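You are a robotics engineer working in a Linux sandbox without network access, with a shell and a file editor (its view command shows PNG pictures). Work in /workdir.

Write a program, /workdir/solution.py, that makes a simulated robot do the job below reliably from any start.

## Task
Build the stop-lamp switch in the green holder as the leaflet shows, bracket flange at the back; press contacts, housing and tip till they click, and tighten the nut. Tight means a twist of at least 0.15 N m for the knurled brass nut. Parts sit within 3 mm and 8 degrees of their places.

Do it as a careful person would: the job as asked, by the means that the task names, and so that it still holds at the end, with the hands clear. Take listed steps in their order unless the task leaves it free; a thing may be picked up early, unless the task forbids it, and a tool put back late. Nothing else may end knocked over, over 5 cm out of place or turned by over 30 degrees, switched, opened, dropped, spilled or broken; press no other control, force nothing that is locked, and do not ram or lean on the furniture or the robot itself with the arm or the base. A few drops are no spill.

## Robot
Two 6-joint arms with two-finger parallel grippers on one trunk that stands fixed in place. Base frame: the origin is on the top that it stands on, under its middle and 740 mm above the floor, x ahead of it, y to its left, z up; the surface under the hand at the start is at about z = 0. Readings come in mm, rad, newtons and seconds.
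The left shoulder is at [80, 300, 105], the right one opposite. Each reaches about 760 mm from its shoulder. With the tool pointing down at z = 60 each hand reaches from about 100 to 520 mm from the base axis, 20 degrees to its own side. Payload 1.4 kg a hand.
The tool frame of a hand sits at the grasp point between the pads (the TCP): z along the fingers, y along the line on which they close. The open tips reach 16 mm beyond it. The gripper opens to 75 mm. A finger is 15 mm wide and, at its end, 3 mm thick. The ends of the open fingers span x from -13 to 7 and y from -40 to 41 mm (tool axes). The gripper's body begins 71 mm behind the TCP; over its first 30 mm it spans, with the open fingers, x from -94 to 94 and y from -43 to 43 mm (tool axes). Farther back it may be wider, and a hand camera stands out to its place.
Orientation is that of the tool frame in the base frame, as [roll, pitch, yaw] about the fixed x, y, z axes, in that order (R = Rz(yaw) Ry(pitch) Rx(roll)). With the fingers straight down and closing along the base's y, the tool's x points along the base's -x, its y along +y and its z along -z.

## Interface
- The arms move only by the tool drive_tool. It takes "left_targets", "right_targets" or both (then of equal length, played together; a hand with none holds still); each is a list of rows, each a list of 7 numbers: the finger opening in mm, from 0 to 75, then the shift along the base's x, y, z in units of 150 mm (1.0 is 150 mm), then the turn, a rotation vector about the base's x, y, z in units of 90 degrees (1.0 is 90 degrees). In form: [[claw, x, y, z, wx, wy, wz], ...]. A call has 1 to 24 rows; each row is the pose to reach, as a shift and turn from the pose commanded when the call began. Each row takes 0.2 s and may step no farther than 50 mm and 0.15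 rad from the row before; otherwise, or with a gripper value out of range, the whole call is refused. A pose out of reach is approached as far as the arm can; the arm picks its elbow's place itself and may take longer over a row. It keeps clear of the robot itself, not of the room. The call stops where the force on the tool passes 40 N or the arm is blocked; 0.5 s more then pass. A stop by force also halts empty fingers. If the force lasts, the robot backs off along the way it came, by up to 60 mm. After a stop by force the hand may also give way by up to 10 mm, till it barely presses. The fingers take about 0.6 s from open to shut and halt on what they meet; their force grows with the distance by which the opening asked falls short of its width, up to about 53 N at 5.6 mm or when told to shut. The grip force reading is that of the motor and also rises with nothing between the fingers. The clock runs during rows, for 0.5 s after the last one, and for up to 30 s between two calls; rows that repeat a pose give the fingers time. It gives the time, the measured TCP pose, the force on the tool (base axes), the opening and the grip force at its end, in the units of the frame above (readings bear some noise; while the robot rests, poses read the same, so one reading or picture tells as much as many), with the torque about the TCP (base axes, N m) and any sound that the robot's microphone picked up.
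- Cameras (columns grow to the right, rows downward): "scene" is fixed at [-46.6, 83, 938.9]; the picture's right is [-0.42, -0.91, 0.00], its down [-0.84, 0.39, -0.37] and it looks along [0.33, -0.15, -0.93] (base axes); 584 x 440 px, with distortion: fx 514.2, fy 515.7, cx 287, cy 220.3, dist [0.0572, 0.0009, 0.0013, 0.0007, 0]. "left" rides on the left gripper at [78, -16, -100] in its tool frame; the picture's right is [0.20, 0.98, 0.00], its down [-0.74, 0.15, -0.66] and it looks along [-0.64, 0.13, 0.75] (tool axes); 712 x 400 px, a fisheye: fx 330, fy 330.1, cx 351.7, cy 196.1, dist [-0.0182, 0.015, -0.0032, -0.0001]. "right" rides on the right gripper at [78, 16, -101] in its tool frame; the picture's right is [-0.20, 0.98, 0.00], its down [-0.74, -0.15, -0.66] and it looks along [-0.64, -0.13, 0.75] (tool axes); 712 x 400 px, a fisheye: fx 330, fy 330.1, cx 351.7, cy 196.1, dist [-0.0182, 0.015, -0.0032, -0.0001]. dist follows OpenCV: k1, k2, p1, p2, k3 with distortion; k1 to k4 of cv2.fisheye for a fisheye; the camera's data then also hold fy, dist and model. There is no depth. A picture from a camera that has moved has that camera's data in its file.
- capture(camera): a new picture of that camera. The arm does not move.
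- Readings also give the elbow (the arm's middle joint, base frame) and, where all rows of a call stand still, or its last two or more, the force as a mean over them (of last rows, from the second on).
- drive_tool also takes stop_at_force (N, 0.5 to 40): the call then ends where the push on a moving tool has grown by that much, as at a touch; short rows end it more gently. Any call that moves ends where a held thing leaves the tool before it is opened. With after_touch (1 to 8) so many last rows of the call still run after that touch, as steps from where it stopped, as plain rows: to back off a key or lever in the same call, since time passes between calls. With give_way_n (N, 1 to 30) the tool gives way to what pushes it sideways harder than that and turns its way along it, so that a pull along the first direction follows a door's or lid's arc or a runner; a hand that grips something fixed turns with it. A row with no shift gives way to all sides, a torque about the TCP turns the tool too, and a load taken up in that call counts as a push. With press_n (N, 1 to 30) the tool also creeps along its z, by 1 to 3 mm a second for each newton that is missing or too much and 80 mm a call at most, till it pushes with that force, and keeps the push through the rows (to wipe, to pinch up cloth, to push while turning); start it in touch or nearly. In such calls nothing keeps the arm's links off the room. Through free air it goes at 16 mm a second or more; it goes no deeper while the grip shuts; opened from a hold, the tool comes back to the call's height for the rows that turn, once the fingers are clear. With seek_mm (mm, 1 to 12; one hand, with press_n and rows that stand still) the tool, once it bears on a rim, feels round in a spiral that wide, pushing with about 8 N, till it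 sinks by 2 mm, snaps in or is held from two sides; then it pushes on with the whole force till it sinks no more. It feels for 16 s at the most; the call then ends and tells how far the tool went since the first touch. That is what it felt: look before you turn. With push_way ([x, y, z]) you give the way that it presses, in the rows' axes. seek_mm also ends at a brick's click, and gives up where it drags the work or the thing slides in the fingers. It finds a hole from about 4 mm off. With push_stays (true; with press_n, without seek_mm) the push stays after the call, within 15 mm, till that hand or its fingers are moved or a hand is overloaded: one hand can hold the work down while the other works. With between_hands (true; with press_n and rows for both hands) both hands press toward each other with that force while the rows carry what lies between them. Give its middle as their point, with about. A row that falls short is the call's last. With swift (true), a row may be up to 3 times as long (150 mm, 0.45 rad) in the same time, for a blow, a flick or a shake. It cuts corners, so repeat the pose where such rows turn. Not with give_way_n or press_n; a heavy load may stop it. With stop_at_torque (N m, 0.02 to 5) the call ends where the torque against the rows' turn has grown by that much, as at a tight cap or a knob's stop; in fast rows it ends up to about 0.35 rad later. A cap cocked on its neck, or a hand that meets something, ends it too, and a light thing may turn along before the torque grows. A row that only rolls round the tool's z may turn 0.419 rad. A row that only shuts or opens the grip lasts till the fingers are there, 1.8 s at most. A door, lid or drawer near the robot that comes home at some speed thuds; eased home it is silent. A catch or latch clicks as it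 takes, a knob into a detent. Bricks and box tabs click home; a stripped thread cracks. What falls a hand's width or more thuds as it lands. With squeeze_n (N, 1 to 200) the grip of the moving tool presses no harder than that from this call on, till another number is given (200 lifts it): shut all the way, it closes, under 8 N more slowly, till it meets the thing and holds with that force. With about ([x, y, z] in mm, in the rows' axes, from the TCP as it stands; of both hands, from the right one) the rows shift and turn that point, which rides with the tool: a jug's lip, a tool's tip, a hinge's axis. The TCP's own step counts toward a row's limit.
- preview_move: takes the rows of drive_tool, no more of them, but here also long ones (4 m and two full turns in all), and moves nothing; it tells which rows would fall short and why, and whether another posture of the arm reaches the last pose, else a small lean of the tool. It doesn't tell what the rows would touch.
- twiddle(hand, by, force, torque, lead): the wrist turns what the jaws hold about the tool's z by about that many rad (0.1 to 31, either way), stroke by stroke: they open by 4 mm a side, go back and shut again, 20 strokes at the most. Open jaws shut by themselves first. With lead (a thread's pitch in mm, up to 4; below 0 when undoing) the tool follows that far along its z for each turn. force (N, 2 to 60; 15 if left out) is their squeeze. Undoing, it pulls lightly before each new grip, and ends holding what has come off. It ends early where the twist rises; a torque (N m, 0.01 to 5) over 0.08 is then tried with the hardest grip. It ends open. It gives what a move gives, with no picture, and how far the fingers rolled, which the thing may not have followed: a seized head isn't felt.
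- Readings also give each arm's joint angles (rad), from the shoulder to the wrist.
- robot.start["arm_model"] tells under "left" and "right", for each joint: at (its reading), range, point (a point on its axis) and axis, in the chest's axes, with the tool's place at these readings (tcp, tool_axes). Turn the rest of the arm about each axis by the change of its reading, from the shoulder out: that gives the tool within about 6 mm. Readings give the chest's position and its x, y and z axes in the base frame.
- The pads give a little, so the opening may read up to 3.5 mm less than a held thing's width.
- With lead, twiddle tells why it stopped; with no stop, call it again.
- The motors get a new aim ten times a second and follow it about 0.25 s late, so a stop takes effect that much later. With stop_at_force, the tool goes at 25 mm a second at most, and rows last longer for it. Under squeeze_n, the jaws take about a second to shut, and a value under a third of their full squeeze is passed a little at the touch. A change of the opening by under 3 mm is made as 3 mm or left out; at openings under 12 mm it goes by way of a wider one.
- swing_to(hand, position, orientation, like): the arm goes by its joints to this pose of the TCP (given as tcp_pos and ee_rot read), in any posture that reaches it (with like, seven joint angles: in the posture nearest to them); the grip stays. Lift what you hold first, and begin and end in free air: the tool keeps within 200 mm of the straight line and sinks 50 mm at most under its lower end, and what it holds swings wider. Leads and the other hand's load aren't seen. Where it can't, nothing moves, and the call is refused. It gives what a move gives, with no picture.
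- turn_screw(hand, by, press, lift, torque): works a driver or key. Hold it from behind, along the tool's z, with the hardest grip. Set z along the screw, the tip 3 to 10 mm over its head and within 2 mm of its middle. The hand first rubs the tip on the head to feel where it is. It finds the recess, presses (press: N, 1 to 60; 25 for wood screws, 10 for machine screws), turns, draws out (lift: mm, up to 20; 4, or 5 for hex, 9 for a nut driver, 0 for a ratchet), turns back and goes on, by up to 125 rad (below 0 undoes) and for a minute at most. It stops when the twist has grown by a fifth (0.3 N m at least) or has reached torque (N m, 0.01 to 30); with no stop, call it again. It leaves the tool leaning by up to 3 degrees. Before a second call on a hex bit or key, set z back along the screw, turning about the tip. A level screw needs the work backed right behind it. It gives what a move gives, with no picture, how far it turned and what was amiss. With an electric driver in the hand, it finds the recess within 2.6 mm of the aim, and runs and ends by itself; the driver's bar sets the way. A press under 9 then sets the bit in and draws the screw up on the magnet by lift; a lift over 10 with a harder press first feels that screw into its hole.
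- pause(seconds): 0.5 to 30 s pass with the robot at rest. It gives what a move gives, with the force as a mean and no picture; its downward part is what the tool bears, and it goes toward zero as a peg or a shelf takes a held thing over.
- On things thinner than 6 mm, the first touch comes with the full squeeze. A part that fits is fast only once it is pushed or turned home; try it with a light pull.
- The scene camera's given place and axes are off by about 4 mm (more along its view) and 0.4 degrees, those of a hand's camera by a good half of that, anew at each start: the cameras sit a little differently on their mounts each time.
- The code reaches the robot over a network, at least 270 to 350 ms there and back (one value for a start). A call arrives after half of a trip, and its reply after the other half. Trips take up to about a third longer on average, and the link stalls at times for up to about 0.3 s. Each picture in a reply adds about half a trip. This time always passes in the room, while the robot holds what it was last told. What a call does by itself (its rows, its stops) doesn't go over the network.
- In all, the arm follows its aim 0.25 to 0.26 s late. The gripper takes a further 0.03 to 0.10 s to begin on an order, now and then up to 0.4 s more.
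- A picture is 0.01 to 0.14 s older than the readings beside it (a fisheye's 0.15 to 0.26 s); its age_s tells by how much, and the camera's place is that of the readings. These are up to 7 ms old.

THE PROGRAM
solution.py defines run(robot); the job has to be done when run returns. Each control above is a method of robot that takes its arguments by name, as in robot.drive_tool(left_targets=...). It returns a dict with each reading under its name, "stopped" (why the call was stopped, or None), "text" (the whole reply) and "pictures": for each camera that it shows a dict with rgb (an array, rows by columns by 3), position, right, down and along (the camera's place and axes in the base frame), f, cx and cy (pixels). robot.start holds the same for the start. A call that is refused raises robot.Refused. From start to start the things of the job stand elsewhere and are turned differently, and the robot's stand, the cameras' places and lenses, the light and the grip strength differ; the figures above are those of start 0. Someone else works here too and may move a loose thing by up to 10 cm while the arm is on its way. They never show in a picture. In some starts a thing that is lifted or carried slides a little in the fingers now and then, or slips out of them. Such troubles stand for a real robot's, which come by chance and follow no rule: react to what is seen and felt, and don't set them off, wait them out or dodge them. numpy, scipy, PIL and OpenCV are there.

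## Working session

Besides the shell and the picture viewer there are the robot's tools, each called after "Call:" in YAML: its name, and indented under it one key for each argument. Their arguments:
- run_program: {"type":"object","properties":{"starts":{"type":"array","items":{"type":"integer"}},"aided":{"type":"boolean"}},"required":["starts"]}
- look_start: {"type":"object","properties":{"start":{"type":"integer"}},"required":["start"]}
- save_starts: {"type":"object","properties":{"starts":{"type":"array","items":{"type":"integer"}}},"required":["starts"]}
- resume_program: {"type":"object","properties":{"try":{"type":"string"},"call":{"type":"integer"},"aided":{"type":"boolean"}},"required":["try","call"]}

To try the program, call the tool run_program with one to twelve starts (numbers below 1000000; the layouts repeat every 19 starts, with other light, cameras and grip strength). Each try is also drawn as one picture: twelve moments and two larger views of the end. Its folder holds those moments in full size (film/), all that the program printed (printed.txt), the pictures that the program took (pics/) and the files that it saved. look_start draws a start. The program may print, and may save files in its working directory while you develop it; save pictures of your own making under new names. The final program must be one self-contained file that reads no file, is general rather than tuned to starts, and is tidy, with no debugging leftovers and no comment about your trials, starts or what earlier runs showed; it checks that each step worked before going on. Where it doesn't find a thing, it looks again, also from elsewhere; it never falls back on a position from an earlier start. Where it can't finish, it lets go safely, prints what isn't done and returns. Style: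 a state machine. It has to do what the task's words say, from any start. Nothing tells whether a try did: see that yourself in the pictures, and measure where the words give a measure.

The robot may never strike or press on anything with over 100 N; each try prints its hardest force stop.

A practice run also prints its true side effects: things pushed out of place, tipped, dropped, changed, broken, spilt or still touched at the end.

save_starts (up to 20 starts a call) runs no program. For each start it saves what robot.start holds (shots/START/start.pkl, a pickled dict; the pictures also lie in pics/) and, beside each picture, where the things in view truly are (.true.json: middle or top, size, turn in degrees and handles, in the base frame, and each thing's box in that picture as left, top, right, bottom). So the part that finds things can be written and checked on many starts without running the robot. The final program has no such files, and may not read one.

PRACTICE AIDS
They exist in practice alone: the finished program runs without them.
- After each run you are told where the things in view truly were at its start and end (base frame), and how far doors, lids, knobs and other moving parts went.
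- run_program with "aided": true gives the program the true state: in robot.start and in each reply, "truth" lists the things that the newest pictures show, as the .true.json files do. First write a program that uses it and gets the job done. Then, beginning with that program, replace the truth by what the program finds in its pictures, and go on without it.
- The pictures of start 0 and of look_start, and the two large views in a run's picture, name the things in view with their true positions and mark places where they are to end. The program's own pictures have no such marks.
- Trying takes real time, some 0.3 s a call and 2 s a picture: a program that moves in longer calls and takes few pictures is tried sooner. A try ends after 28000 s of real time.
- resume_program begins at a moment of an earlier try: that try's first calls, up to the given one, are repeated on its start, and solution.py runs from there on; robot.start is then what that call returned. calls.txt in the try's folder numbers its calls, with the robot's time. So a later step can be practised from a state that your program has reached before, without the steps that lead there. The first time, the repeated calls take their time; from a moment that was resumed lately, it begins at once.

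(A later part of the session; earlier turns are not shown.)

```bash
cd /workdir && cat src/g_plan.py && cat mc.py
```

```text
# ---------------------------------------------------------------------------- choosing grips

FINGER_ENDS = np.vstack([carry(place, FINGER.corners[0]) for place in finger_places(0)])
HAND_ENDS = np.array([(97, 0, -86), (-94, 0, -71), (-80, 0, -56)])
STOPOVER_COST = 5.0


class Site:
    """A pose in which a part is taken or left, the lift above it and how far it may fall."""

    def __init__(self, name, kind, place, lift, drop=0.0, final=False, lean_cost=1.0, margin=3):
        self.name, self.kind, self.place = name, kind, place
        self.lift, self.drop, self.final, self.lean_cost, self.margin = lift, drop, final, lean_cost, margin

    def holds(self, arm, grips, takes):
        """The holds that pass the quick tests; takes tells whether for taking, for leaving or for both."""
        poses = np.array([grip.pose for grip in grips])
        widths = np.array([grip.width for grip in grips])
        result = []
        for place in self.kind.variants(self.place):
            tools, rooms = place @ poses, {}
            ends = (tools[:, 2, :3] @ FINGER_ENDS.T).min(axis=1) + tools[:, 2, 3]
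            ends = ends - np.abs(tools[:, 2, 1]) * (widths / 2 + 2) + self.drop
            hand = (tools[:, 2, :3] @ HAND_ENDS.T).min(axis=1) + tools[:, 2, 3]
            for index in np.flatnonzero((tools[:, 2, 2] < -0.48) & (np.abs(tools[:, 2, 1]) < 0.5)
                                        & (ends > -0.3) & (hand > self.margin)):
                tool = tools[index]
                attitude = (self, arm, *tool[:3, :2].round(2).ravel())
                if attitude not in rooms:
                    rooms[attitude] = min(arm.true.room(arm.true.guess(shifted(tool, lift * Z)) - arm.true.errors[:6])
                                          for lift in (0, self.lift))
                if rooms[attitude] > 0.01:
                    lean = np.arccos(min(1, -tool[2, 2])) / (25 * DEG)
                    cost = self.lean_cost * lean ** 2 + 6 * max(0, 0.16 - rooms[attitude]) + 2 * abs(tool[2, 1])
                    result += [Hold(attitude, grips[index], place, taking, cost) for taking in takes]
        return result


class Hold:
    """One grip on a part at one site, to take it or to leave it there, and what that costs."""

    def __init__(self, attitude, grip, place, taking, cost):
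        self.attitude, self.grip, self.place, self.taking = attitude, grip, place, taking
        self.site, self.arm = attitude[:2]
        self.cost = cost + (grip.cost if taking else 0 if self.site.final else STOPOVER_COST)
        self.checked, self.opening, self.drop = False, grip.width + 8, 0.0

    @property
    def tool(self):
        return self.place @ self.grip.pose

    @property
    def twin(self):
        return inverse(self.site.place) @ self.place

    def check(self, bench):
        """Adds what tight room costs; infinite where the hand doesn't fit."""
        site, tool = self.site, self.tool
        self.checked, plain, self.cost = True, self.cost, np.inf
        body = np.inf
        for lift in (0, site.lift / 2, site.lift):
            joints = self.arm.reach(shifted(tool, lift * Z))
            body = -1 if joints is None else min(body, bench.body_gap(self.arm, joints, (site.name,)))
            if body < site.margin:
                return
        shunned = sum(norm(gap(other, tool) * [1, 1, 1, 25, 25, 25]) < 14 for other in bench.shunned)
        self.cost = plain + 2.5 * shunned + 0.15 * max(0, 15 - body) + self.fit_fingers(bench)

    def fit_fingers(self, bench):
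        """Chooses the opening and the drop; gives what the lack of room round the fingers costs."""
        site, width, skip = self.site, self.grip.width, (self.site.name,)
        if self.taking and bench.finger_gap(self.tool, width + 1.5, things=[(site.kind.shape, self.place)]) < 0:
            return np.inf
        flat = np.ptp(carry(self.place, site.kind.corners)[:, 2]) < 3
        spares, best = (9, 6, 4.5) if self.taking else (5, 3.6), np.inf
        drops = np.linspace(0, site.drop, 4) if site.drop and not self.taking else [0]
        for spare, drop in itertools.product(spares, drops):
            extra = 0.25 * (spares[0] - spare) + 0.2 * drop
            if extra >= best:
                continue
            tool = shifted(self.tool, drop * Z)
            near = min(bench.finger_gap(tool, opening, skip) for opening in (width, width + spare))
            if near < (-0.3 if flat else 0.4):
                continue
            aside = min(bench.finger_gap(shifted(tool, lift * Z), width + spare, skip) for lift in (3, 8, 16))
            tips = np.vstack([carry(tool @ place, FINGER.skin(7)) for place in finger_places(width + spare)])
            unknown = bench.floor.distance(tips).min()
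            extra += 0.4 * max(0, 1.5 - near) + 0.6 * max(0, 4 - aside) + 0.5 * max(0, 5 - unknown)
            if aside > 0.4 and unknown > -3 and extra < best:
                best, self.opening, self.drop = extra, width + spare, drop
        return best


def cheapest_chain(bench, holds, start, seat):
    """About the cheapest chain of holds from a site, or from a hand's grip, to the seat; and its cost.

    Holds are checked only as a chain needs them. One that fails casts doubt on those of its attitude.
    """
    nodes, attitudes = {seat: 0, start: 1}, {}
    links = [(hold.site, (hold.arm, hold.grip))[::1 if hold.taking else -1] for hold in holds]
    tails, heads = np.int32([[nodes.setdefault(node, len(nodes)) for node in link] for link in links]).reshape(-1, 2).T
    groups = np.array([attitudes.setdefault(hold.attitude, len(attitudes)) for hold in holds])
    costs, unchecked = np.array([hold.cost for hold in holds]), np.array([not hold.checked for hold in holds])
    for checks in range(900):
        weights, ahead = costs + unchecked * (0.4 + 0.012 * checks), np.r_[0, np.full(len(nodes) - 1, np.inf)]
        for _ in range(8):
            np.minimum.at(ahead, tails, weights + ahead[heads])
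        if np.isinf(ahead[1]):
            break
        chain = []
        while not chain or heads[chain[-1]]:
            node = heads[chain[-1]] if chain else 1
            chain.append(np.where(tails == node, weights + ahead[heads], np.inf).argmin())
        if not unchecked[chain].any():
            return [holds[index] for index in chain], costs[chain].sum()
        for index in chain[-1:] + chain:
            if unchecked[index]:
                holds[index].check(bench)
                costs[index], unchecked[index] = holds[index].cost, False
                if np.isinf(costs[index]):
                    costs[unchecked & (groups == groups[index])] += 0.7
                    break
    return None, np.inf


def free_spots(bench, name, kind, arm):
    """Yields bare places on the table, well apart, where this hand may leave a part for the right hand."""
    def cost(spot):
        radius = norm((spot - bench.right.base)[:2])
        room = bench.room(np.array([spot + 3 * Z]), (name,), 110) - kind.size / 2
        stretch = max(0, norm((spot - arm.base)[:2]) - 380)
        tight = 3 * max(0, 45 - room) + 0.7 * max(0, 90 - room) + 1000 * (room < 15)
        return tight + 0.6 * abs(radius - 255) + stretch + 0.15 * norm(spot - bench.holder[:3, 3])

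    spots = sorted((np.array([x, y, 0.0]) for x in range(120, 420, 12) for y in range(-400, 200, 12)), key=cost)
    while spots:
        yield spots[0]
        spots = [spot for spot in spots if norm(spot - spots[0]) > 85]


def stopovers(bench, seat, arm):
    """Yields groups of sites where a part may be left on its way, the likeliest first.

    A sheet may also lie on the rack with its head over the edge, where a hand can lean farther.
    """
    name, kind = seat.name, seat.kind
    rests = [rest for rest in kind.rests if kind.steadiness(rest) > 0.41]
    if kind.shape.sheets and "rack" in bench.things:
        rack, head = bench.things["rack"][1], heading(rests[0][:3, 2])
        edges = [(side * 11, y, np.pi * (side < 0)) for side in (-1, 1) for y in (-40, -20, 0, 20, 40)]
        edges += [(0, side * 52.4, side * np.pi / 2) for side in (-1, 1)]
        places = [rack @ pose((x, y, RACK.high[2]), turn(Z * (yaw - head))) @ rests[0] for x, y, yaw in edges]
        yield [Site(name, kind, place, 30, margin=6) for place in places
               if bench.distance(carry(place, kind.shape.skin(2)) + 5 * Z, (name,)) > 4]
    for spot in itertools.islice(free_spots(bench, name, kind, arm), 6):
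        yield [Site(name, kind, pose(spot, turn(Z * yaw)) @ rest, 30, drop=1.0, margin=6)
               for rest in rests for yaw in kind.yaws(rest)[::2]]


def best_way(bench, seat, source=None, arm=None, grip=None, toll=0.0):
    """The holds that bring a part to its seat, from a site or from a hand's grip; or None.

    Stopovers are added till the way is cheap enough. The toll is for keeping the grip to the end.
    """
    grips, arms = seat.kind.grips, (bench.right, bench.left)
    holds = seat.holds(bench.right, grips, [False]) if source else []
    if source:
        start, arm = source, arms[bool(source.place[1, 3] > bench.holder[1, 3] + 60)]
        holds += [hold for hand in arms for hold in source.holds(hand, grips, [True])]
    else:
        start, holds = (arm, grip), seat.holds(arm, [grip], [False]) if arm is bench.right else []
        for hold in holds:
            hold.cost += toll
    way, cost = cheapest_chain(bench, holds, start, seat)
    if cost > STOPOVER_COST + 3 and not source:
        holds += seat.holds(bench.right, grips, [False])
    for count, sites in enumerate(stopovers(bench, seat, arm) if cost > STOPOVER_COST + 3 else ()):
        for site, hand in itertools.product(sites, arms):
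            if norm((site.place[:3, 3] - hand.base)[:2]) < 500:
                holds += site.holds(hand, grips, [True, False])
                holds += site.holds(hand, [grip], [False]) if hand is arm and not source else []
        way, cost = min((way, cost), cheapest_chain(bench, holds, start, seat), key=lambda found: found[1])
        if cost < 14 + 5 * count:
            break
    note("way", round(cost, 1), len(holds), sum(h.checked for h in holds), *[show_hold(bench, hold) for hold in way or []])  # dev
    return way


def way_to_watch(bench, shape, place, busy):
    """Waypoints to where the left camera sees a part and the holder from the side, or None."""
    arm, target = bench.left, carry(place, np.vstack(shape.corners).mean(axis=0))
    right_tool = bench.right.true.forward(busy[0])[0]
    right_eye = carry(right_tool, bench.right.mount[:3, 3])
    covers = bench.right.solids(right_tool) + bench.near(target, 200)
    lowest = carry(place, shape.skin(3))
    lowest = lowest[lowest[:, 2] < lowest[:, 2].min() + 14]
    marks = carry(bench.holder, HOLDER.points[HOLDER.points[:, 2] > 7][::12]) + 0.5 * Z

    def merit(eye):
        shares = []
        for points in (lowest, marks):
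            hidden = np.zeros(len(points), bool)
            for thing, at in covers:
                hidden |= thing.hides(carry(inverse(at), points), carry(inverse(at), eye), -0.3)
            shares.append(1 - hidden.mean())
        across = np.sin(angle_between(eye - target, right_eye - target))
        return shares[0] * min(1, 2 * shares[1]) * across * (200 / norm(eye - target)) ** 0.7

    def framed(camera):
        seen = unit(carry(inverse(camera), [target, bench.holder[:3, 3] + 15 * Z]))
        aside = np.abs(seen[:, 0])
        return ((aside < 0.68) & (seen[:, 1] > -0.42) & (seen[:, 1] < np.minimum(0.3, 0.8 * aside - 0.08))
                & (seen[:, 2] > 0)).all()

    def free(joints):
        return all(bench.arm_gap(arm, joints, other) > 9 for other in busy) and bench.clearance(arm, joints) > 8

    toward = heading(arm.base - target)
    eyes = [target + distance * np.array([np.cos(toward + a) * np.cos(e), np.sin(toward + a) * np.cos(e), np.sin(e)])
            for distance in (200, 230, 260, 300) for a in np.arange(-40, 41, 13) * DEG
            for e in np.array([13, 21, 30, 40]) * DEG]
    camera = arm.tool @ arm.mount
    staying = merit(camera[:3, 3]) if framed(camera) and free(arm.joints) else 0
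    for value, eye in sorted(((merit(eye), eye) for eye in eyes), key=lambda e: -e[0]):
        if staying > 0.8 * value:
            break
        options = []
        for lean, spin in itertools.product(np.arange(2, 80, 9) * DEG, np.arange(-100, 101, 25) * DEG):
            rotation = arm.attitude(eye, spin, lean)
            tool = pose(eye - rotation @ arm.mount[:3, 3], rotation)
            tips = carry(tool, TIP * Z)
            if tips[2] > bench.ceiling + 12 and tips[1] > target[1] + 35 and framed(tool @ arm.mount):
                options.append((-norm((tips - right_tool[:3, 3])[:2]), tool))
        for _, tool in sorted(options, key=lambda option: option[0])[:4]:
            joints = arm.reach(tool)
            path = bench.route(arm, joints, 7) if joints is not None and free(joints) else None
            if path is not None:
                return path
    return [] if staying else None
"""planner Monte Carlo: mc.py part n [runs]"""
from dev import *
import dev
dev.note=lambda *a: (print("     ",*a) if "-vv" in sys.argv else None)
part=sys.argv[1]; n=int(sys.argv[2]); rng=np.random.default_rng(int(sys.argv[3]) if len(sys.argv)>3 else 0)
cks=[sorted(glob.glob(r+'/ck/*_%s_plan.pkl'%part.replace(' ','')))[:1] for r in sorted(glob.glob('runs/02[14-9]_start*')+glob.glob('runs/0[3-9]*_start*'))]
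cks=[c[0] for c in cks if c]
import collections; tally=collections.Counter()
for i in range(n):
    ck=cks[i%len(cks)]; job=load(ck,Stub())['job']; b=job.bench; step=job.step; kind=step.kind
    b.shunned=[]; b.ruled_out=[]; src=b.things.pop(step.name)[1][:3,3]
    r=rng.integers(len(kind.rests))
    while True:
        s=rng.uniform(); p=(src*s+b.holder[:3,3]*(1-s)+rng.normal(size=3)*40)*[1,1,0]
        place=pose(p,turn(Z*rng.uniform(0,7)))@kind.rests[r]; sk=carry(place,kind.shape.skin(2))
        if b.distance(sk)>0.3 and b.floor.distance(sk).min()>0: break
    start=place; b.put(step.name,kind.shape,place); gapn=b.distance(sk,(step.name,)); way=[]; t=time.time()
    for k in range(5):
        try: job.plan()
        except Trouble as e: way.append('FAIL'); break
        way.append('%s%.0f>%.0f%s'%(job.hold.arm.side[0],np.arccos(min(1,-job.hold.tool[2,2]))/DEG,np.arccos(min(1,-job.goal.tool[2,2]))/DEG,'!' if job.goal.site.final else ''))
        if job.goal.site.final: break
        b.put(step.name,kind.shape,job.goal.site.place)
    ok=way[-1].endswith('!'); tally[(int(r),len(way) if ok else 'F')]+=1
    if not ok or len(way)>2 or '-v' in sys.argv: print(ck.split('/')[1],'rest',r,show_pose(b,start),'gap%.0f'%gapn,way,'%.0fs'%(time.time()-t))
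print(part,[round(float(kind.steadiness(r)),2) for r in kind.rests],sorted(tally.items(),key=str))
```

```bash
cd /workdir && cat src/c_models.py
```

```text
# ---------------------------------------------------------------------------- the hands

MIRROR = np.diag([1.0, -1, 1, 1])
TIP = 16.0


def finger_shape():
    """The finger on the tool's +y side, shut."""
    def inner(x, z):
        return np.array([x, -0.3 + 0.047 * (TIP - z), z])

    front = [inner(6, z) for z in (TIP, -10.4, -46)]
    outer = [p + Y * thick for p, thick in zip(front, (3.25, 6.5, 19.4))]
    back = [inner(-4.4, TIP), inner(-22.9, -2), inner(-55.6, -40)]
    waist, root = inner(-30.1, -10.4), [inner(6, -56), inner(-75, -56)]
    shape = Shape(1.5).path(outer).path(back).line(front[0], front[2])
    shape.line(outer[0], front[0]).line(front[0], back[0])
    shape.solid(front[:2] + outer[:2] + back[:2] + [waist, back[0] + 3 * Y, back[1] + 4 * Y, waist + 5 * Y])
    return shape.solid([front[1], outer[1], waist, waist + 5 * Y] + root + [p + 22 * Y for p in root])


def palm_shape(side):
    """The gripper's body with the wrist, and the camera on its arm."""
    y = 16 * side
    shape = Shape(12).box(96, 108, -71, -56, at=(-32, 0)).box(110, 100, -101, -71, at=(-39, 0))
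    shape.cone(76, 76, -150, -101, at=(-44, 0)).box(34, 36, -122, -86, at=(80, y))
    return shape.solid([(x, y + dy, z + dz) for x, z in ((-10, -135), (70, -122))
                        for dy in (-12, 12) for dz in (-14, 6)])


FINGER = finger_shape()
FINGER_SKIN = np.vstack([FINGER.skin(2)[FINGER.skin(2)[:, 2] > -4], FINGER.skin(6)])
FINGER_OUTLINE = Shape(0.3).path([(6, 0, 0), (6, 0, TIP), (-4.4, 0, TIP), (-22.9, 0, -2)]).points
CARRIAGE = Shape(20).box(100, 140, -101, -52, at=(-40, 0))
BALL_RADII = np.array([50, 42, 42, 42, 50, 70, 66, 50, 45, 45, 45, 48, 46, 48, 42])


def finger_places(opening):
    return [pose(Y * opening / 2), MIRROR @ pose(Y * opening / 2)]


# ---------------------------------------------------------------------------- fixtures

def holder_shape():
    shape = Shape(1.6).box(63.4, 89.3, 0.5, 8, "grey").box(40, 47.9, 8, 23, "green")
    shape.rim(16.75, 28.7, 23).rim(8.25, 36.2, 8, (-25.8, 0))
    for x, y in itertools.product((-22, 22), (-36, 36)):
        shape.cone(7.5, 7.5, 8, 10.9, "grey", (x, y), rims=(1,))
    return shape


def rack_shape():
    return Shape(2).box(43.7, 118.4, 0.3, 5, "grey").box(28, 110.8, 5, 21.4, "grey")


def stand_shape():
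    shape = Shape(1.8).box(43.9, 120, 0.3, 4.9, "grey").box(21.9, 18, 4.9, 28, "grey", (1.1, 31.6))
    shape.cone(10.6, 10.6, 28, 33.4, "grey", (0, 31.6)).cone(16.5, 16.5, 4.9, 17, "dark", (0, -32.3))
    return shape.cone(9.4, 9.4, 17, 21.8, "dark", (0, -32.3), rims=(1,))


HOLDER, RACK, STAND = holder_shape(), rack_shape(), stand_shape()
MAST = Shape(10).cone(106, 106, 0, 58).cone(96, 96, 58, 140).cone(56, 56, 140, 700)
FOOT = Shape(10).box(76, 204, 0, 12).cone(100, 100, 12, 110)


# ---------------------------------------------------------------------------- parts

def base_shape():
    shape = Shape(1.2).box(14, 25.9, 0, 12, "white", rims=(0,)).box(28.1, 34, 12, 14, "white")
    shape.box(24.2, 30.1, 14, 18.2, "white", rims=(1,)).cone(5.3, 5.3, 18.2, 26, "white", rims=(0,))
    shape.cone(5.3, 3, 26, 28, "white", rims=())
    return shape.rim(9.4, 4.5, 18.2, (0, 9)).rim(9.4, 4.5, 18.2, (0, -9))


def contact_shape():
    side = [(4.9, 28), (4.9, 16.2), (3.05, 16.2), (3.05, 0)]
    shape = Shape(0.8).sheet(side + [(-x, z) for x, z in side[::-1]] + side[:1], 1)
    shape.sheet([(1.5 * np.cos(a), 23.7 + 1.5 * np.sin(a)) for a in np.linspace(0, 2 * np.pi, 11)], 1)
    for half, low, high in ((4.9, 16.2, 28), (3.05, 0, 16.2)):
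        shape.solid(list(itertools.product((-half, half), (-0.5, 0.5), (low, high))), "yellow")
    return shape


def spring_shape():
    return Shape(0.8).cone(8.2, 8.2, 0.2, 13.7, "dark")


def slider_shape():
    return Shape(1).box(15, 15, 0, 15.9, "yellow").ring(7.1, 15.9).rim(15, 15, 5.5).rim(15, 15, 8.9)


def plunger_shape():
    shape = Shape(1).cone(4.4, 4.4, 0, 6.5, "dark", rims=(0,)).cone(10.8, 10.8, 6.5, 8.2, "dark")
    return shape.cone(5.5, 5.5, 8.2, 39.5, "dark", rims=()).cone(5.5, 3.6, 39.5, 41, "dark", rims=(1,))


def housing_shape():
    shape = Shape(1.3).box(28.2, 34.1, 0, 34.9, "blue").cone(11.6, 11.6, 34.9, 49.5, "grey", rims=(0,))
    shape.cone(11.6, 9.75, 49.5, 51, "grey", rims=(1,)).ring(5.9, 51)
    for y in (-14.9, 14.9):
        shape.box(16.2, 2, 34.9, 36.6, "blue", (0, y), rims=(1,))
    return shape


def bracket_shape():
    """The origin lies under the hole; the flange hangs down on the +x side."""
    profile = [(-14, 0), (-14, 2), (18, 2), (18, -20.1), (16, -20.1), (16, 0), (-14, 0)]
    shape = Shape(1.2).ring(12, 2)
    for y in (-13, 13):
        shape.path([(x, y, z) for x, z in profile])
    for x, z in profile[:5]:
        shape.line((x, -13, z), (x, 13, z))
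    shape.solid(list(itertools.product((-14, 18), (-13, 13), (0, 2))), "yellow")
    return shape.solid(list(itertools.product((16, 18), (-13, 13), (-20.1, 2))), "yellow")


def washer_shape():
    return Shape(1.2).cone(23.8, 23.8, 0, 2, "grey").ring(12.5, 2)


def nut_shape():
    return Shape(1.2).cone(23.9, 23.9, 0, 8.8, "yellow").ring(11.7, 8.8)


def tip_shape():
    return Shape(1).cone(13.2, 13.2, 0, 10.5, "red", rims=(0,)).cone(13.2, 11.2, 10.5, 11.6, "red", rims=(1,))


class Grip:
    """A pose of the tool in a part's frame, and the part's width between the fingers."""

    def __init__(self, place, width, cost=0.0):
        self.pose, self.width, self.cost = place, width, cost

    def near(self, other):
        return (norm(carry(self.pose, TIP * Z) - carry(other.pose, TIP * Z)) < 3
                and angle_between(self.pose[:3, 2], other.pose[:3, 2]) < 7 * DEG)


def pinch(axis, point, pitch, depth):
    """The pose of a tool that closes along an axis, with its tips some depth beyond a point."""
    along = turn(axis * pitch) @ (-Y if axis is Z else -Z)
    axes = np.c_[np.cross(axis, along), axis, along]
    return pose(point + (depth - TIP) * along - 0.8 * axes[:, 0], axes)


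def skim(axis, point, pitch, up, thickness):
    """A pinch on a flat thing, with the fingers' lowest corner down on the surface that it lies on."""
    tool = pinch(axis, point, pitch, 0)
    outline = carry(tool, FINGER_OUTLINE)
    heights = outline @ up - (outline @ up).min()
    middle = outline[heights < thickness].mean(axis=0)
    return shifted(tool, point - middle + up * (heights[heights < thickness].mean() + 0.1 - thickness / 2))


class Kind:
    """A kind of thing: its shape, colour and symmetry, how it can lie and how it can be held.

    A pinch is a closing axis, the width along it and the points, best first, to close on.
    """

    def __init__(self, shape, tint, fold, centre, pinches=(), flips=False, flat=None):
        self.shape, self.tint, self.fold, self.flips = shape, tint, fold, flips
        self.centre = np.array(centre, float)
        self.corners = np.vstack(shape.corners)
        self.size = 2 * np.linalg.norm(self.corners - self.centre, axis=1).max()
        self.rests = [rest for rest in self.find_rests() if self.steadiness(rest) > (0.05 if flat is None else 1)]
        pitches = np.arange(-24, 24) * 7.5 * DEG
        self.grips = [Grip(pinch(axis, point, pitch, depth), width, 0.4 * rank + cost + 2 * (axis is Z))
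                      for axis, width, points in pinches for rank, point in enumerate(points)
                      for depth, cost in ((4.5, 0), (2.5, 0.4), (0.9, 1.5)) for pitch in pitches]
        if flat is not None:
            self.grips += [Grip(skim(axis, points[0], pitch, up, np.ptp(self.corners @ up)), width, 1.4)
                           for axis, width, points in pinches for up in (flat, -flat) for pitch in pitches
                           if pinch(axis, points[0], pitch, 0)[:3, 2] @ up < -0.85]

    def variants(self, place):
        """The poses that are the same as this one to the eye."""
        if self.fold == 0 and abs(place[2, 2]) < 0.9:
            level = place[:3, :3].T @ np.cross(Z, place[:3, 2])
            return [place @ spun(Z, heading(level)) @ twin for twin in self.twins(2)]
        return [place @ twin for twin in self.twins(24)]

    def twins(self, steps=1):
        """The turns that leave the thing looking the same; a round one has as many as asked."""
        count = self.fold or steps
        turns = [spun(Z, 2 * np.pi * index / count) for index in range(count)]
        over = pose(self.centre) @ spun(X, np.pi) @ pose(-self.centre)
        return turns + [over @ t for t in turns] * self.flips

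    def find_rests(self):
        """Poses on the plane z = 0 that the thing keeps, the most upright first."""
        hull = ConvexHull(self.corners).equations
        depths = -(hull[:, :3] @ self.centre + hull[:, 3])
        downs = []
        for plane, depth in sorted(zip(hull, depths), key=lambda pair: pair[0][2]):
            foot = self.centre + depth * plane[:3]
            stable = (hull[:, :3] @ foot + hull[:, 3]).max() < 0.01
            alike = [twin[:3, :3] @ plane[:3] for twin in self.twins(64)]
            if stable and all(angle_between(a, b) > 9 * DEG for a in alike for b, _ in downs):
                downs.append((plane[:3], depth))
        rests = []
        for down, depth in downs:
            rotation = turn_onto(down, -Z) if down[2] < 0.999 else turn(X * np.pi)
            rests.append(pose(depth * Z - rotation @ self.centre, rotation))
        return rests

    def steadiness(self, rest):
        """The tilt that a resting thing takes without falling over; a round one may roll."""
        corners = carry(rest, self.corners)
        feet = corners[corners[:, 2] < 0.25][:, :2]
        if self.fold == 0 and abs(rest[2, 2]) < 0.5:
            return np.ptp(feet, axis=0).max() / self.size
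        margin = cv2.pointPolygonTest(cv2.convexHull(np.float32(feet)), (0.0, 0.0), True)
        return margin / carry(rest, self.centre)[2]

    def play(self, place, tilt):
        """How far a resting thing may be tilted and turned from a pose; a sheet stands only in a slot."""
        if self.shape.sheets and place[2, 2] > 0.9:
            return [min(tilt, 0.01)] * 2 + [0.01]
        return [tilt, tilt, 0.15 if self.fold else 0.002 + 0.13 * norm(place[:2, 2])]

    def yaws(self, rest):
        """The turns about the vertical that make a rest look different."""
        period = 2 * np.pi
        if abs(rest[2, 2]) > 0.99:
            period = period / self.fold if self.fold else 0.1
        elif self.flips:
            period = np.pi
        return np.arange(0, period - 0.01, 10 * DEG)


def on_axis(*heights):
    return [height * Z for height in heights]


BRACKET_POINTS = [(20.3, 0, -2.5), (17, 0, -2), (19, 0, 1), (15, 0, 1), (9, 0, 1)]
KINDS = {
    "base": Kind(base_shape(), "white", 2, (0, 0, 13), [(X, 28.1, on_axis(17.5, 13)), (Y, 34, on_axis(17.5, 13))]),
    "contact": Kind(contact_shape(), "yellow", 2, (0, 0, 16.2), [(X, 9.8, on_axis(24.5)), (Z, 28, on_axis(14))], flat=Y),
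    "spring": Kind(spring_shape(), "dark", 0, (0, 0, 6.95), [(X, 8.2, on_axis(10, 7)), (Z, 13.5, on_axis(7))], flips=True),
    "slider": Kind(slider_shape(), "yellow", 4, (0, 0, 8), [(X, 15, on_axis(11, 8)), (Z, 15.9, on_axis(8))]),
    "plunger": Kind(plunger_shape(), "dark", 0, (0, 0, 20), [(X, 5.5, on_axis(31, 25))]),
    "housing": Kind(housing_shape(), "blue", 2, (0, 0, 22), [(X, 28.2, on_axis(25)), (Y, 34.1, on_axis(25))]),
    "bracket": Kind(bracket_shape(), "yellow", 1, (8.3, 0, -3.4), [(Y, 26, BRACKET_POINTS), (-Y, 26, BRACKET_POINTS)]),
    "washer": Kind(washer_shape(), "grey", 0, (0, 0, 1), [(X, 23.8, on_axis(1))], flips=True, flat=Z),
    "nut": Kind(nut_shape(), "yellow", 0, (0, 0, 4.4), [(X, 23.9, on_axis(6, 4.4)), (Z, 8.8, on_axis(4.4))], flips=True),
    "tip": Kind(tip_shape(), "red", 0, (0, 0, 6), [(X, 13.2, on_axis(7.5, 6)), (Z, 11.6, on_axis(5.8))]),
    "rack": Kind(RACK, "grey", 2, (0, 0, 10)),
    "stand": Kind(STAND, "grey", 1, (0, 0, 5))}
```

```bash
cd /workdir && sed -n 1,330p src/i_job.py
```

```text
# ---------------------------------------------------------------------------- the leaflet

class Step:
    """One part of the leaflet: its seat on its host and the gates that it passes on the way there.

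    A gate is a height on the part's axis and a point of another thing that it has to meet.
    """

    def __init__(self, name, kind, host, seat, gates, drop=0.0, push=0.0, squeeze=40, yaw=0.0):
        self.name, self.kind, self.host, self.seat, self.gates = name, KINDS[kind], host, seat, gates
        self.drop, self.push, self.squeeze, self.yaw = drop, push, squeeze, yaw


PLUNGER_TOP, NECK_TOP = ("plunger", (0, 0, 41)), ("housing", (0, 0, 51))
STEPS = [
    Step("base", "base", "holder", (0, 0, 11), [(0, "holder", (0, 0, 23))]),
    Step("right contact", "contact", "base", (0, -9, 4.2), [(0, "base", (0, -9, 18.2))], push=28, squeeze=50),
    Step("left contact", "contact", "base", (0, 9, 4.2), [(0, "base", (0, 9, 18.2))], push=28, squeeze=50),
    Step("spring", "spring", "base", (0, 0, 18.2), [(0, "base", (0, 0, 28))], drop=4.5),
    Step("slider", "slider", "spring", (0, 0, 9.4), [(0, "spring", (0, 0, 13.9))], drop=1.0),
    Step("plunger", "plunger", "slider", (0, 0, 9.4), [(0, "slider", (0, 0, 15.9))]),
    Step("housing", "housing", "base", (0, 0, 14), [(0, *PLUNGER_TOP), (33, *PLUNGER_TOP), (0, "base", (0, 0, 18.2))],
         push=28, squeeze=50),
    Step("bracket", "bracket", "housing", (0, 0, 34.9), [(0, *PLUNGER_TOP), (0, *NECK_TOP)], drop=1.5,
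         yaw=2.5 * DEG),
    Step("washer", "washer", "housing", (0, 0, 36.9), [(0, *PLUNGER_TOP), (0, *NECK_TOP)], drop=6),
    Step("nut", "nut", "housing", (0, 0, 43.9), [(0, *PLUNGER_TOP), (0, *NECK_TOP)]),
    Step("tip", "tip", "plunger", (0, 0, 34), [(0, *PLUNGER_TOP)], push=28, squeeze=40)]
NUT_DOWN, NUT_TWIST, NUT_OPENING, STROKE = 38.9, 0.2, 33.0, 120 * DEG
SEARCH_ORDER = ["housing", "tip", "base", "right contact", "left contact", "slider", "bracket", "nut",
                "plunger", "spring", "washer"]


# ---------------------------------------------------------------------------- the job

class Job:
    """The state machine. Each state is a method that returns the next state."""

    MOST_TRIES = 12

    def __init__(self, robot):
        self.bench = Bench(robot)
        self.todo, self.done = list(STEPS), []
        self.tries = self.jams = 0
        self.hold = self.goal = None
        self.last_seen, self.views, self.twists, self.heights = {}, [], [], []
        self.surveyed = self.watching = self.threaded = self.pressed = False

    def run(self, state=None):
        state = state or self.set_up
        while state is not None:
            checkpoint(self, state)  # dev
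            try:
                state = state()
            except (Stopped, Trouble, self.bench.robot.Refused) as trouble:
                print(f"{self.step.name if self.todo else 'end'}: {trouble}")
                note("TROUBLE", Dev.state, trouble)  # dev
                self.tries += 1
                state = None if state == self.finish else self.recover if self.tries < self.MOST_TRIES else self.finish
        print("Not done: " + ", ".join(step.name for step in self.todo) if self.todo else "The switch is built.")

    @property
    def step(self):
        return self.todo[0]

    # ------------------------------------------------------------------------ states

    def set_up(self):
        """Finds the cameras' seats, the holder and the arms' errors, and looks over the table."""
        bench = self.bench
        if not self.tries:
            fit_mounts(bench)
        above = bench.look_from_above()
        places = holder_candidates(above)
        if not places:
            raise Trouble("the holder doesn't show")
        bench.put("holder", HOLDER, places[self.tries // 2 % len(places)][1])
        self.map_floor([above, View(bench.robot.start["pictures"]["scene"])])
        self.views = []
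        for arm in (bench.left, bench.right):
            arm.sightings = []
            views = calibrate(bench, arm)
            if len(views) < 4:
                raise Trouble("the hand cameras don't find the holder")
            self.map_floor(views)
            self.views += views + list(sweep(bench, arm))
            if arm is bench.left:
                bench.go(arm, bench.parking(arm))
        return self.survey

    def survey(self):
        """Finds the fixtures and the parts in the pictures taken so far."""
        bench, views = self.bench, self.views
        self.map_floor(views)
        for name in ("rack", "stand"):
            place = locate_fixture(bench, views, name)
            if place is not None:
                bench.put(name, KINDS[name].shape, place)
        for view in views:
            if not view.registered and not register(bench, view):
                view.pose = view.arm.true.forward(view.joints)[0] @ view.arm.mount
        for step in sorted(STEPS, key=lambda step: SEARCH_ORDER.index(step.name)):
            for score, place in locate(bench, views, step.kind, step.name, step.kind.rests[:1])[:1]:
                if score > 0.62:
                    bench.put(step.name, step.kind.shape, place)
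                elif score > 0.3:
                    self.last_seen[step.name] = carry(place, step.kind.centre)
        self.map_floor([])
        self.views, bench.ceiling, self.surveyed = [], 45, True
        return self.next_part

    def next_part(self):
        self.tries = self.jams = 0
        self.hold = self.goal = None
        self.threaded, self.bench.shunned, self.bench.ruled_out = False, [], []
        return self.find if self.todo else self.finish

    def find(self):
        """Makes sure that the step's part has a known pose."""
        bench, step = self.bench, self.step
        if step.name not in bench.things:
            place = search(bench, step.kind, step.name, self.last_seen.get(step.name))
            if place is None:
                self.tries += self.MOST_TRIES // 2
                raise Trouble("it is nowhere to be seen")
            bench.put(step.name, step.kind.shape, place)
            bench.floor.explain(step.kind.shape, place)
            self.map_floor([])
        return self.plan

    def plan(self):
        """Chooses the hand, the grip and whether the part has to be put down on the way."""
        bench, step = self.bench, self.step
        place, seat = bench.things[step.name][1], self.seat_site()
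        lift = max(26, seat.lift) if norm((place - seat.place)[:2, 3]) < 15 else 26
        way = best_way(bench, seat, source=Site(step.name, step.kind, place, lift))
        self.hold, self.goal, self.jams = *(way[:2] if way else (None, None)), 0
        if way is None:
            raise Trouble("no grip fits")
        return self.take

    def take(self):
        """Closes in on the part with a new look at each height, grips it and lifts it."""
        bench, step, hold, arm = self.bench, self.step, self.hold, self.hold.arm
        arm.grip = hold.opening
        self.approach(arm, hold.tool, hold.site.lift)
        corners = carry(hold.place, step.kind.corners)[:, 2]
        grounded = bench.finger_gap(shifted(hold.tool, -1.5 * Z), hold.opening, (step.name,)) < 0
        hover = 1.4 * (grounded and np.ptp(corners) < 3)
        for lift in (corners.max() + 5 - carry(hold.tool, FINGER_ENDS)[:, 2].min(), hover + 1, hover):
            place = self.sight(arm)
            tool = place @ hold.twin @ hold.grip.pose
            if norm(gap(tool, hold.tool) * [1, 1, 1, 25, 25, 25]) > 6:
                self.withdraw(arm)
                self.tries += 1
                return self.plan if self.tries < self.MOST_TRIES else self.finish
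            miss = arm.settle(shifted(tool, lift * Z), 1.6 if lift > hover else 0.7)
            note("take", round(lift, 1), show(gap(shifted(tool, lift * Z), arm.tool)))  # dev
        if miss > 1.5:
            arm.settle(shifted(tool, (hover + 4) * Z))
            if arm.settle(shifted(tool, hover * Z)) > 1.7:
                raise Trouble("the fingers can't get down beside it")
        if hover:
            arm.lower(tool, TIP * Z, -0.6, -4, 0.8)
            note("touch", show(gap(tool, arm.tool)), arm.force)  # dev
        arm.set_grip(0, squeeze_n=step.squeeze)
        note("shut", arm.opening, hold.grip.width, arm.reply[arm.side + "_gripper_force"])  # dev
        if not -3.6 < arm.opening - hold.grip.width < 1.5:
            bench.ruled_out += [carry(place, step.kind.centre)] * (arm.opening < 1 and self.tries > 1)
            raise Trouble("the fingers didn't close on it as planned")
        seat = inverse(arm.tool) @ place @ hold.twin
        aside = carry(seat, carry(hold.grip.pose, 12 * Z))[1]
        bench.held[arm.side] = (step.kind.shape, shifted(seat, -aside * Y))
        self.forget_part()
        arm.glide(shifted(arm.tool, hold.site.lift * Z))
        self.weigh(arm, [bench.look(arm)])
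        return self.carry

    def carry(self):
        """Keeps to the plan if the hand has about the grip that was planned; else plans anew."""
        bench, arm = self.bench, self.hold.arm
        grip = self.grip()
        if self.goal is None or not grip.near(self.goal.grip):
            way = best_way(bench, self.seat_site(), arm=arm, grip=grip, toll=4 * self.jams)
            if way is None:
                return self.let_fall
            self.goal = way[0]
        self.hold = self.goal
        note("carry", show_hold(bench, self.hold))  # dev
        return self.align if self.hold.site.final else self.put_down

    def put_down(self):
        """Sets the part on the table, to be taken anew."""
        bench, hold, arm = self.bench, self.hold, self.hold.arm
        self.approach(arm, hold.tool, hold.site.lift)
        self.weigh(arm, [bench.look(arm)])
        self.move_part(shifted(hold.place, 6 * Z))
        self.sink(hold.place, 4, hold.drop or -3, 1.2, 0.3)
        self.let_go(hold.place)
        self.tries += 0.5
        return self.find if self.tries < self.MOST_TRIES else self.finish

    def let_fall(self):
        """Lets a part that can't be set down slide from the fingers just over the table."""
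        bench, step, arm = self.bench, self.step, self.hold.arm
        spot = next(free_spots(bench, step.name, step.kind, arm))
        tool = pose(spot, arm.attitude(spot, 0, 15 * DEG))
        points = np.vstack([FINGER_ENDS, carry(bench.held[arm.side][1], step.kind.corners)])
        tool = shifted(tool, (2 - carry(tool, points)[:, 2].min()) * Z)
        self.approach(arm, tool, 30)
        arm.glide(shifted(tool, 6 * Z), 0.9)
        arm.glide(tool)
        arm.set_grip(arm.opening + 14)
        self.forget_part(carry(tool, TIP * Z))
        del bench.held[arm.side]
        self.withdraw(arm, 15)
        self.tries += 1
        return self.find if self.tries < self.MOST_TRIES else self.finish

    def align(self):
        """Brings the part over its seat and the left camera beside it, and measures the grip."""
        bench, step, hold = self.bench, self.step, self.hold
        self.approach(bench.right, hold.tool, hold.site.lift)
        busy = [bench.right.reach(shifted(hold.tool, lift * Z)) for lift in (hold.site.lift, 0)] + [bench.right.joints]
        path = way_to_watch(bench, step.kind.shape, shifted(hold.place, hold.site.lift * Z), busy)
        self.watching = path is not None
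        if path:
            bench.left.travel(path)
        self.observe()
        if not self.grip().near(hold.grip):
            self.tries += 0.5
            return self.carry if self.tries < self.MOST_TRIES else self.finish
        self.move_part(shifted(self.gates()[0][1], 9 * Z), 0.9)
        return self.insert

    def insert(self):
        """Leads the part through its gates, with a new look and a new try where it stalls."""
        step, hold = self.step, self.hold
        index, stalls, hold.arm.sounds = 0, 0, ""
        while index < len(step.gates):
            rise, place = self.gates()[index]
            if self.rise() > rise + 2 or stalls:
                if self.rise() > rise + 6.5 and index:
                    self.sink(place, self.rise() - rise - 2.5, 4, 2.5)
                self.move_part(shifted(place, 4 * Z))
                self.observe()
                rise, place = self.gates()[index]
            if self.sink(place, min(3, self.rise() - rise - 1), -min(4.5, rise - hold.drop), 1.1, 0.35):
                index, stalls = index + 1, 0
            else:
                stalls += 1
                note("stall", index, round(self.rise() - rise, 1))  # dev
                if stalls > 4:
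                    raise Trouble("it jams at the entry")
        place = self.seat() @ hold.twin
        enough = hold.drop + 5.5 if step.push else max(hold.drop + 2.2, rise - 6)
        for _ in range(3):
            self.sink(place, self.rise() - 2, hold.drop or -2.5, 1.8)
            note("sunk to", show(gap(self.part(), self.seat() @ hold.twin)))  # dev
            place = None if self.rise() < enough else self.wriggle(place)
            if place is None:
                break
        if self.rise() > enough:
            raise Trouble("it stops short of its seat")
        return self.press if step.push else self.release

    def press(self):
        """Pushes harder and harder till the part clicks."""
        step, arm = self.step, self.bench.right
        rest = arm.command
        for force in np.arange(4, step.push + 1, 4):
            if "snap" in arm.sounds:
                break
            command = rest + arm.load(-force * Z)
            arm.send([(arm.command + command) / 2, command, command, command])
            note("press", force, arm.force, show(gap(self.part(), self.seat() @ self.hold.twin)))  # dev
        self.pressed = "snap" in arm.sounds
        arm.send([rest + share * (arm.command - rest) for share in (0.75, 0.5, 0.25, 0, 0)])
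        return self.release

    def release(self):
        self.let_go(self.seat())
        return self.check

    def check(self):
        """Looks whether the part sits in its place; one that doesn't is taken again."""
        step = self.step
        if not self.in_place(step, self.watch(), sure=bool(step.push) and self.pressed):
            raise Trouble("it doesn't sit in its place")
        if step.push and not self.pressed and self.bench.things[step.name][1][2, 3] > self.seat()[2, 3] + 0.7:
            raise Trouble("it didn't click")
        return self.reach_nut if step.name == "nut" else self.tick_off

    def reach_nut(self):
        """Sets the open fingers round the nut."""
        bench, arm = self.bench, self.bench.right
        self.threaded, self.watching, arm.grip = True, False, NUT_OPENING
        bench.go(bench.left, bench.parking(bench.left), 8)
        self.approach(arm, self.nut_tool(0), 14)
        self.nut_height()
        arm.settle(shifted(self.nut_tool(0), 11 * Z), 1.3)
        self.twists, self.heights = [], []
        return self.run_down

    def run_down(self):
        """One stroke with a grip so light that the fingers slip when the nut is down."""
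        arm = self.bench.right
        self.grip_nut(10)
        arm.glide(shifted(self.nut_tool(STROKE), -0.6 * Z), 0.0)
        self.twists.append(arm.twist)
        arm.set_grip(NUT_OPENING)
        self.heights.append(self.nut_height())
        note("stroke", round(self.heights[-1], 2), self.twists[-1])  # dev
        down = sum(height < NUT_DOWN + 0.6 for height in self.heights)
        if down > 2 or (down and self.twists[-1] > np.median(self.twists) + 0.08):
            return self.tighten
        if len(self.heights) > 24:
            raise Trouble("it doesn't run down the thread")
        return self.run_down

    def tighten(self):
        """Turns on in small steps with a firm grip, till the twist stays well over that of the free nut."""
        arm, free = self.bench.right, np.median(self.twists)
        self.grip_nut(50)
        for angle in np.arange(2, 110, 2) * DEG:
            arm.glide(self.nut_tool(angle), 0.0)
            twists = [arm.twist - free]
            while twists[0] > 1.3 * NUT_TWIST and len(twists) < 5:
```

```bash
cd /workdir && sed -n 330,620p src/i_job.py
```

```text
            while twists[0] > 1.3 * NUT_TWIST and len(twists) < 5:
                arm.send([arm.command] * 2)
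                twists.append(arm.twist - free)
            note("tighten", round(angle / DEG), free, np.array(twists), show(gap(arm.tool, self.nut_tool(angle))))  # dev
            if len(twists) > 2 and np.mean(twists[2:]) > NUT_TWIST:
                arm.set_grip(NUT_OPENING)
                self.withdraw(arm, 15)
                print(f"nut: tightened with {np.mean(twists[2:]):.2f} N m")
                if self.nut_height() > NUT_DOWN + 1:
                    raise Trouble("it is tight but not down")
                return self.tick_off
        arm.set_grip(NUT_OPENING)
        return self.run_down

    def tick_off(self):
        self.done.append(self.todo.pop(0).name)
        return self.next_part

    def recover(self):
        """Gets the hands clear and goes on from what is then known."""
        bench = self.bench
        if not self.surveyed:
            for arm in (bench.right, bench.left):
                arm.travel([bench.parking(arm)])
            return self.set_up
        arm = self.hold.arm if self.hold else bench.right
        if self.hold and not self.threaded:
            bench.shunned.append(self.hold.tool)
        if arm.side in bench.held and self.gripping(arm):
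            self.withdraw(arm)
            self.jams += 1
            if self.jams > 1:
                self.goal = None
            return self.carry
        if arm.side in bench.held:
            self.forget_part(carry(self.part(), self.step.kind.centre))
            del bench.held[arm.side]
        arm.set_grip(max(arm.grip, arm.opening + 5, self.hold.opening if self.hold else 0))
        self.withdraw(arm)
        if self.threaded:
            return self.reach_nut
        self.forget_part()
        return self.audit

    def audit(self):
        """Looks at the holder; loose parts that have left their places go back on the list."""
        bench = self.bench
        views = list(look_round(bench, carry(bench.holder, 35 * Z), 190))
        self.watching = False
        while self.done and views:
            step = STEPS[len(self.done) - 1]
            if step.push or step.name == "nut" or self.in_place(step, views):
                break
            self.todo.insert(0, step)
            self.done.pop()
            self.forget_part()
        return self.find

    def finish(self):
        """Lets go of what a hand still holds and takes both hands away."""
        bench = self.bench
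        if self.hold and self.hold.arm.side in bench.held:
            self.withdraw(self.hold.arm)
            self.let_fall()
        for arm in (bench.left, bench.right):
            if "holder" in bench.things:
                self.withdraw(arm)
                bench.go(arm, bench.parking(arm))
        return None

    # ------------------------------------------------------------------------ looking

    def map_floor(self, views):
        bench = self.bench
        for view in views:
            bench.floor.carve(view)
        for thing in bench.things.values():
            bench.floor.explain(*thing)
        bench.floor.update(bench.holder[0, 3] + 50)

    def forget_part(self, point=None):
        """Drops the known pose of the step's part, but keeps in mind where to look for it."""
        step = self.step
        if step.name in self.bench.things:
            self.last_seen[step.name] = carry(self.bench.things.pop(step.name)[1], step.kind.centre)
        if point is not None:
            self.last_seen[step.name] = point

    def sight(self, arm):
        """The pose of the step's part in a new picture; it has to lie about where it lay.

        Its height is known better than the hand's, so a difference in height goes to the hand.
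        """
        bench, step, kind = self.bench, self.step, self.step.kind
        view, old = bench.look(arm), bench.things[step.name][1]
        register(bench, view)
        centre = carry(old, kind.centre)
        finder = Finder(bench, view, kind, step.name, centre, 8)
        firmness = stiffness([2, 2, 0.4 if view.registered else 1.2], kind.play(old, 0.012), pivot=centre - old[:3, 3])
        fit = hunt([view], kind, old, firmness, finder.others)
        score, moved = finder.score(fit), carry(fit.pose, kind.centre) - centre
        note("sight", round(score, 2), view.registered, show(gap(fit.pose, old)))  # dev
        snap(self, [view], [(step.kind.shape, fit.pose)])  # dev
        if score < (0.28 if norm(moved) < 1.5 else 0.45):
            raise Trouble("it isn't where it was")
        arm.correct(-moved[2] * Z)
        bench.put(step.name, kind.shape, shifted(fit.pose, -moved[2] * Z))
        return bench.things[step.name][1]

    def gripping(self, arm):
        return arm.opening > max(1.0, 0.3 * self.hold.grip.width)

    def grip(self):
        """The grip that the hand has, as last measured."""
        return Grip(inverse(self.bench.held[self.hold.arm.side][1]), self.hold.grip.width)

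    def weigh(self, arm, views):
        """Measures how the part sits in the fingers."""
        bench, step = self.bench, self.step
        if not self.gripping(arm):
            raise Trouble("it has left the fingers")
        tool, place = arm.tool, arm.tool @ bench.held[arm.side][1]
        pivot, others = carry(tool, (TIP - 3) * Z) - place[:3, 3], bench.near(place[:3, 3], 150)
        fits, roll = [], 0.12 if step.kind.shape.sheets else 0.045
        for slack in (0.7 * len(views), 3, 5):
            firmness = stiffness([slack, 0.6, slack], [roll, 0.05 * slack, roll], tool[:3, :3], pivot)
            fits.append(hunt(views, step.kind, place, firmness, others))
            fit = fits[-1]; note("weigh", len(views), round(fit.agreement, 2), round(fit.colour, 2), fit.count, show(gap(inverse(tool) @ fit.pose, inverse(tool) @ place)), arm.opening)  # dev
            if fits[-1].agreement > 0.55:
                break
        fit = max(fits, key=lambda fit: fit.agreement - 0.05 * fits.index(fit))
        snap(self, views, [(step.kind.shape, fit.pose)])  # dev
        if fit.agreement > 0.3:
            bench.held[arm.side] = (step.kind.shape, inverse(tool) @ fit.pose)

    def watch(self):
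        """Pictures of the holder from the right hand and, if it is there, from the left."""
        bench, views = self.bench, []
        for arm in (bench.right, bench.left)[:1 + self.watching]:
            view = bench.look(arm)
            if register(bench, view, ("holder",)) or arm is bench.right:
                views.append(view)
        return views

    def observe(self):
        """Measures the held part and the parts that it has to meet."""
        bench, step = self.bench, self.step
        views = self.watch()
        for name in sorted({step.host} | {gate[1] for gate in step.gates}):
            if name != "holder":
                shape, place = bench.things[name]
                others = bench.near(place[:3, 3], 90, (name,)) + bench.loads()
                fit = fit_thing(views, shape, place, stiffness([0.4, 0.4, 0.2], 0.01), others, NARROW)
                note("host", name, round(fit.agreement, 2), fit.count, show(gap(fit.pose, place)))  # dev
                bench.put(name, shape, fit.pose)
        self.weigh(bench.right, views)

    def in_place(self, step, views, sure=False):
        """Measures a part at its seat; whether it sits there."""
        bench, seat = self.bench, self.seat(step)
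        firmness = stiffness([1, 1, 2.5], [0.05, 0.05, 0.05 if step.kind.fold else 0.002])
        fit = hunt(views, step.kind, seat, firmness, bench.near(seat[:3, 3], 60, (step.name,)))
        note("check", step.name, round(fit.agreement, 2), round(fit.colour, 2), fit.count, show(gap(fit.pose, seat)), show_pose(bench, fit.pose))  # dev
        snap(self, views, [(step.kind.shape, fit.pose)])  # dev
        off = np.abs(gap(fit.pose, seat))
        sits = fit.agreement > 0.35 and fit.colour > 0.3 and norm(off[:2]) < 2.5 and off[2] < 2 and off[3:].max() < 9 * DEG
        bench.put(step.name, step.kind.shape, fit.pose if sits or not sure else seat)
        return sits or sure

    # ------------------------------------------------------------------------ where the part belongs

    def seat(self, step=None):
        """The pose in which a step's part belongs, on its host as that stands."""
        things, step = self.bench.things, step or self.step
        frame = things["housing" if "housing" in self.done else "base" if self.done else "holder"][1]
        yaw = heading(self.bench.holder[:3, 0])
        yaw += wrap(heading(frame[:3, 0]) - yaw, np.pi)
        return pose(self.point_of(step.host, step.seat), turn(Z * (yaw + step.yaw)))

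    def point_of(self, name, point):
        return carry(self.bench.things[name][1], point)

    def gates(self):
        """For each gate, how far above the seat the part meets it, and the part's pose there."""
        seat, result = self.seat(), []
        for height, name, point in self.step.gates:
            place = pose(self.point_of(name, point) - height * Z, seat[:3, :3])
            result.append((place[2, 3] - seat[2, 3], place @ self.hold.twin))
        return result

    def seat_site(self):
        step, seat = self.step, self.seat()
        rise = self.point_of(*step.gates[0][1:])[2] - seat[2, 3]
        return Site(step.name, step.kind, seat, rise + 9, step.drop, final=True, lean_cost=3 if step.push else 1.5)

    # ------------------------------------------------------------------------ the nut

    def nut_tool(self, angle):
        """The tool's pose on the nut, an angle into a stroke."""
        place, arm = self.bench.things["nut"][1], self.bench.right
        yaw = heading(place[:3, 3] - arm.base) + STROKE / 2 - angle
        return pose(place[:3, 3] + (TIP + 2.5) * Z, turn(Z * yaw) @ FINGERS_DOWN)

    def grip_nut(self, squeeze):
        arm = self.bench.right
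        arm.glide(self.nut_tool(-0.04), 0.7)
        arm.settle(self.nut_tool(0), 1.3)
        arm.set_grip(0, squeeze_n=squeeze)

    def nut_height(self):
        """Measures how high the nut stands on the housing."""
        bench, kind = self.bench, self.step.kind
        views, old = self.watch(), bench.things["nut"][1]
        fit = hunt(views, kind, old, stiffness([0.3, 0.3, 1.2], [0.02, 0.02, 0.002]), bench.near(old[:3, 3], 60, ("nut",)))
        height = carry(inverse(bench.things["housing"][1]), fit.pose[:3, 3])[2]
        snap(self, views, [(kind.shape, fit.pose)])  # dev
        bench.put("nut", kind.shape, pose(self.point_of("housing", height * Z), old[:3, :3]))
        return height

    # ------------------------------------------------------------------------ moving

    def part(self):
        arm = self.hold.arm
        return arm.tool @ self.bench.held[arm.side][1]

    def approach(self, arm, tool, lift):
        """Goes through free air to a posture well above a pose of the tool."""
        bench, over = self.bench, arm.reach(shifted(tool, lift * Z))
        rise = max(14, bench.ceiling + 16 - carry(shifted(tool, lift * Z), FINGER_ENDS)[:, 2].min())
        goal = None if over is None else bench.raised(arm, over, rise)
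        if goal is None or not bench.go(arm, goal):
            raise Trouble("the way there is blocked")

    def withdraw(self, arm, least=0):
        """Lifts the hand straight up, clear of what stands round it."""
        bench = self.bench
        ends = carry(arm.tool, FINGER_ENDS)
        tops = [carry(place, np.vstack(shape.corners))[:, 2].max()
                for shape, place in bench.near(ends.mean(axis=0), 25, ("mast",))]
        rise = max([bench.ceiling] + tops) + 12 - ends[:, 2].min()
        arm.glide(shifted(arm.tool, max(rise, least) * Z))

    def rise(self):
        """How far the held part is above its seat."""
        return self.part()[2, 3] - self.seat()[2, 3]

    def move_part(self, place, trust=0.6):
        arm = self.hold.arm
        arm.glide(place @ inverse(self.bench.held[arm.side][1]), trust)
        moved(place, self.part(), arm.force)  # dev

    def sink(self, place, first, last, stride, trust=0.0):
        """Lowers the part from one height above a pose to another; False where something holds it up."""
        arm = self.hold.arm
        seat = self.bench.held[arm.side][1]
        return arm.lower(place @ inverse(seat), seat[:3, 3], first, last, stride, trust)

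    def wriggle(self, place):
        """Stirs a stuck part under a light push; the pose above which it slipped on down, or None."""
        height, swing = self.part()[2, 3] - place[2, 3], 0.25 / self.step.kind.shape.high[:2].max()
        for index, share in enumerate((1, 2, 0, -1, -2, 0)):
            stirred = nudged(place, np.r_[0.7 * np.cos(2.1 * index), 0.7 * np.sin(2.1 * index), 0, 0, 0, share * swing])
            self.move_part(shifted(stirred, (height - 2.4) * Z), 0.0)
            if self.part()[2, 3] - place[2, 3] < height - 1.3:
                return stirred
        return None

    def let_go(self, place):
        bench, arm = self.bench, self.hold.arm
        arm.set_grip(self.hold.opening)
        del bench.held[arm.side]
        bench.put(self.step.name, self.step.kind.shape, place)
        self.withdraw(arm, 15)


def run(robot):
    Job(robot).run()
```

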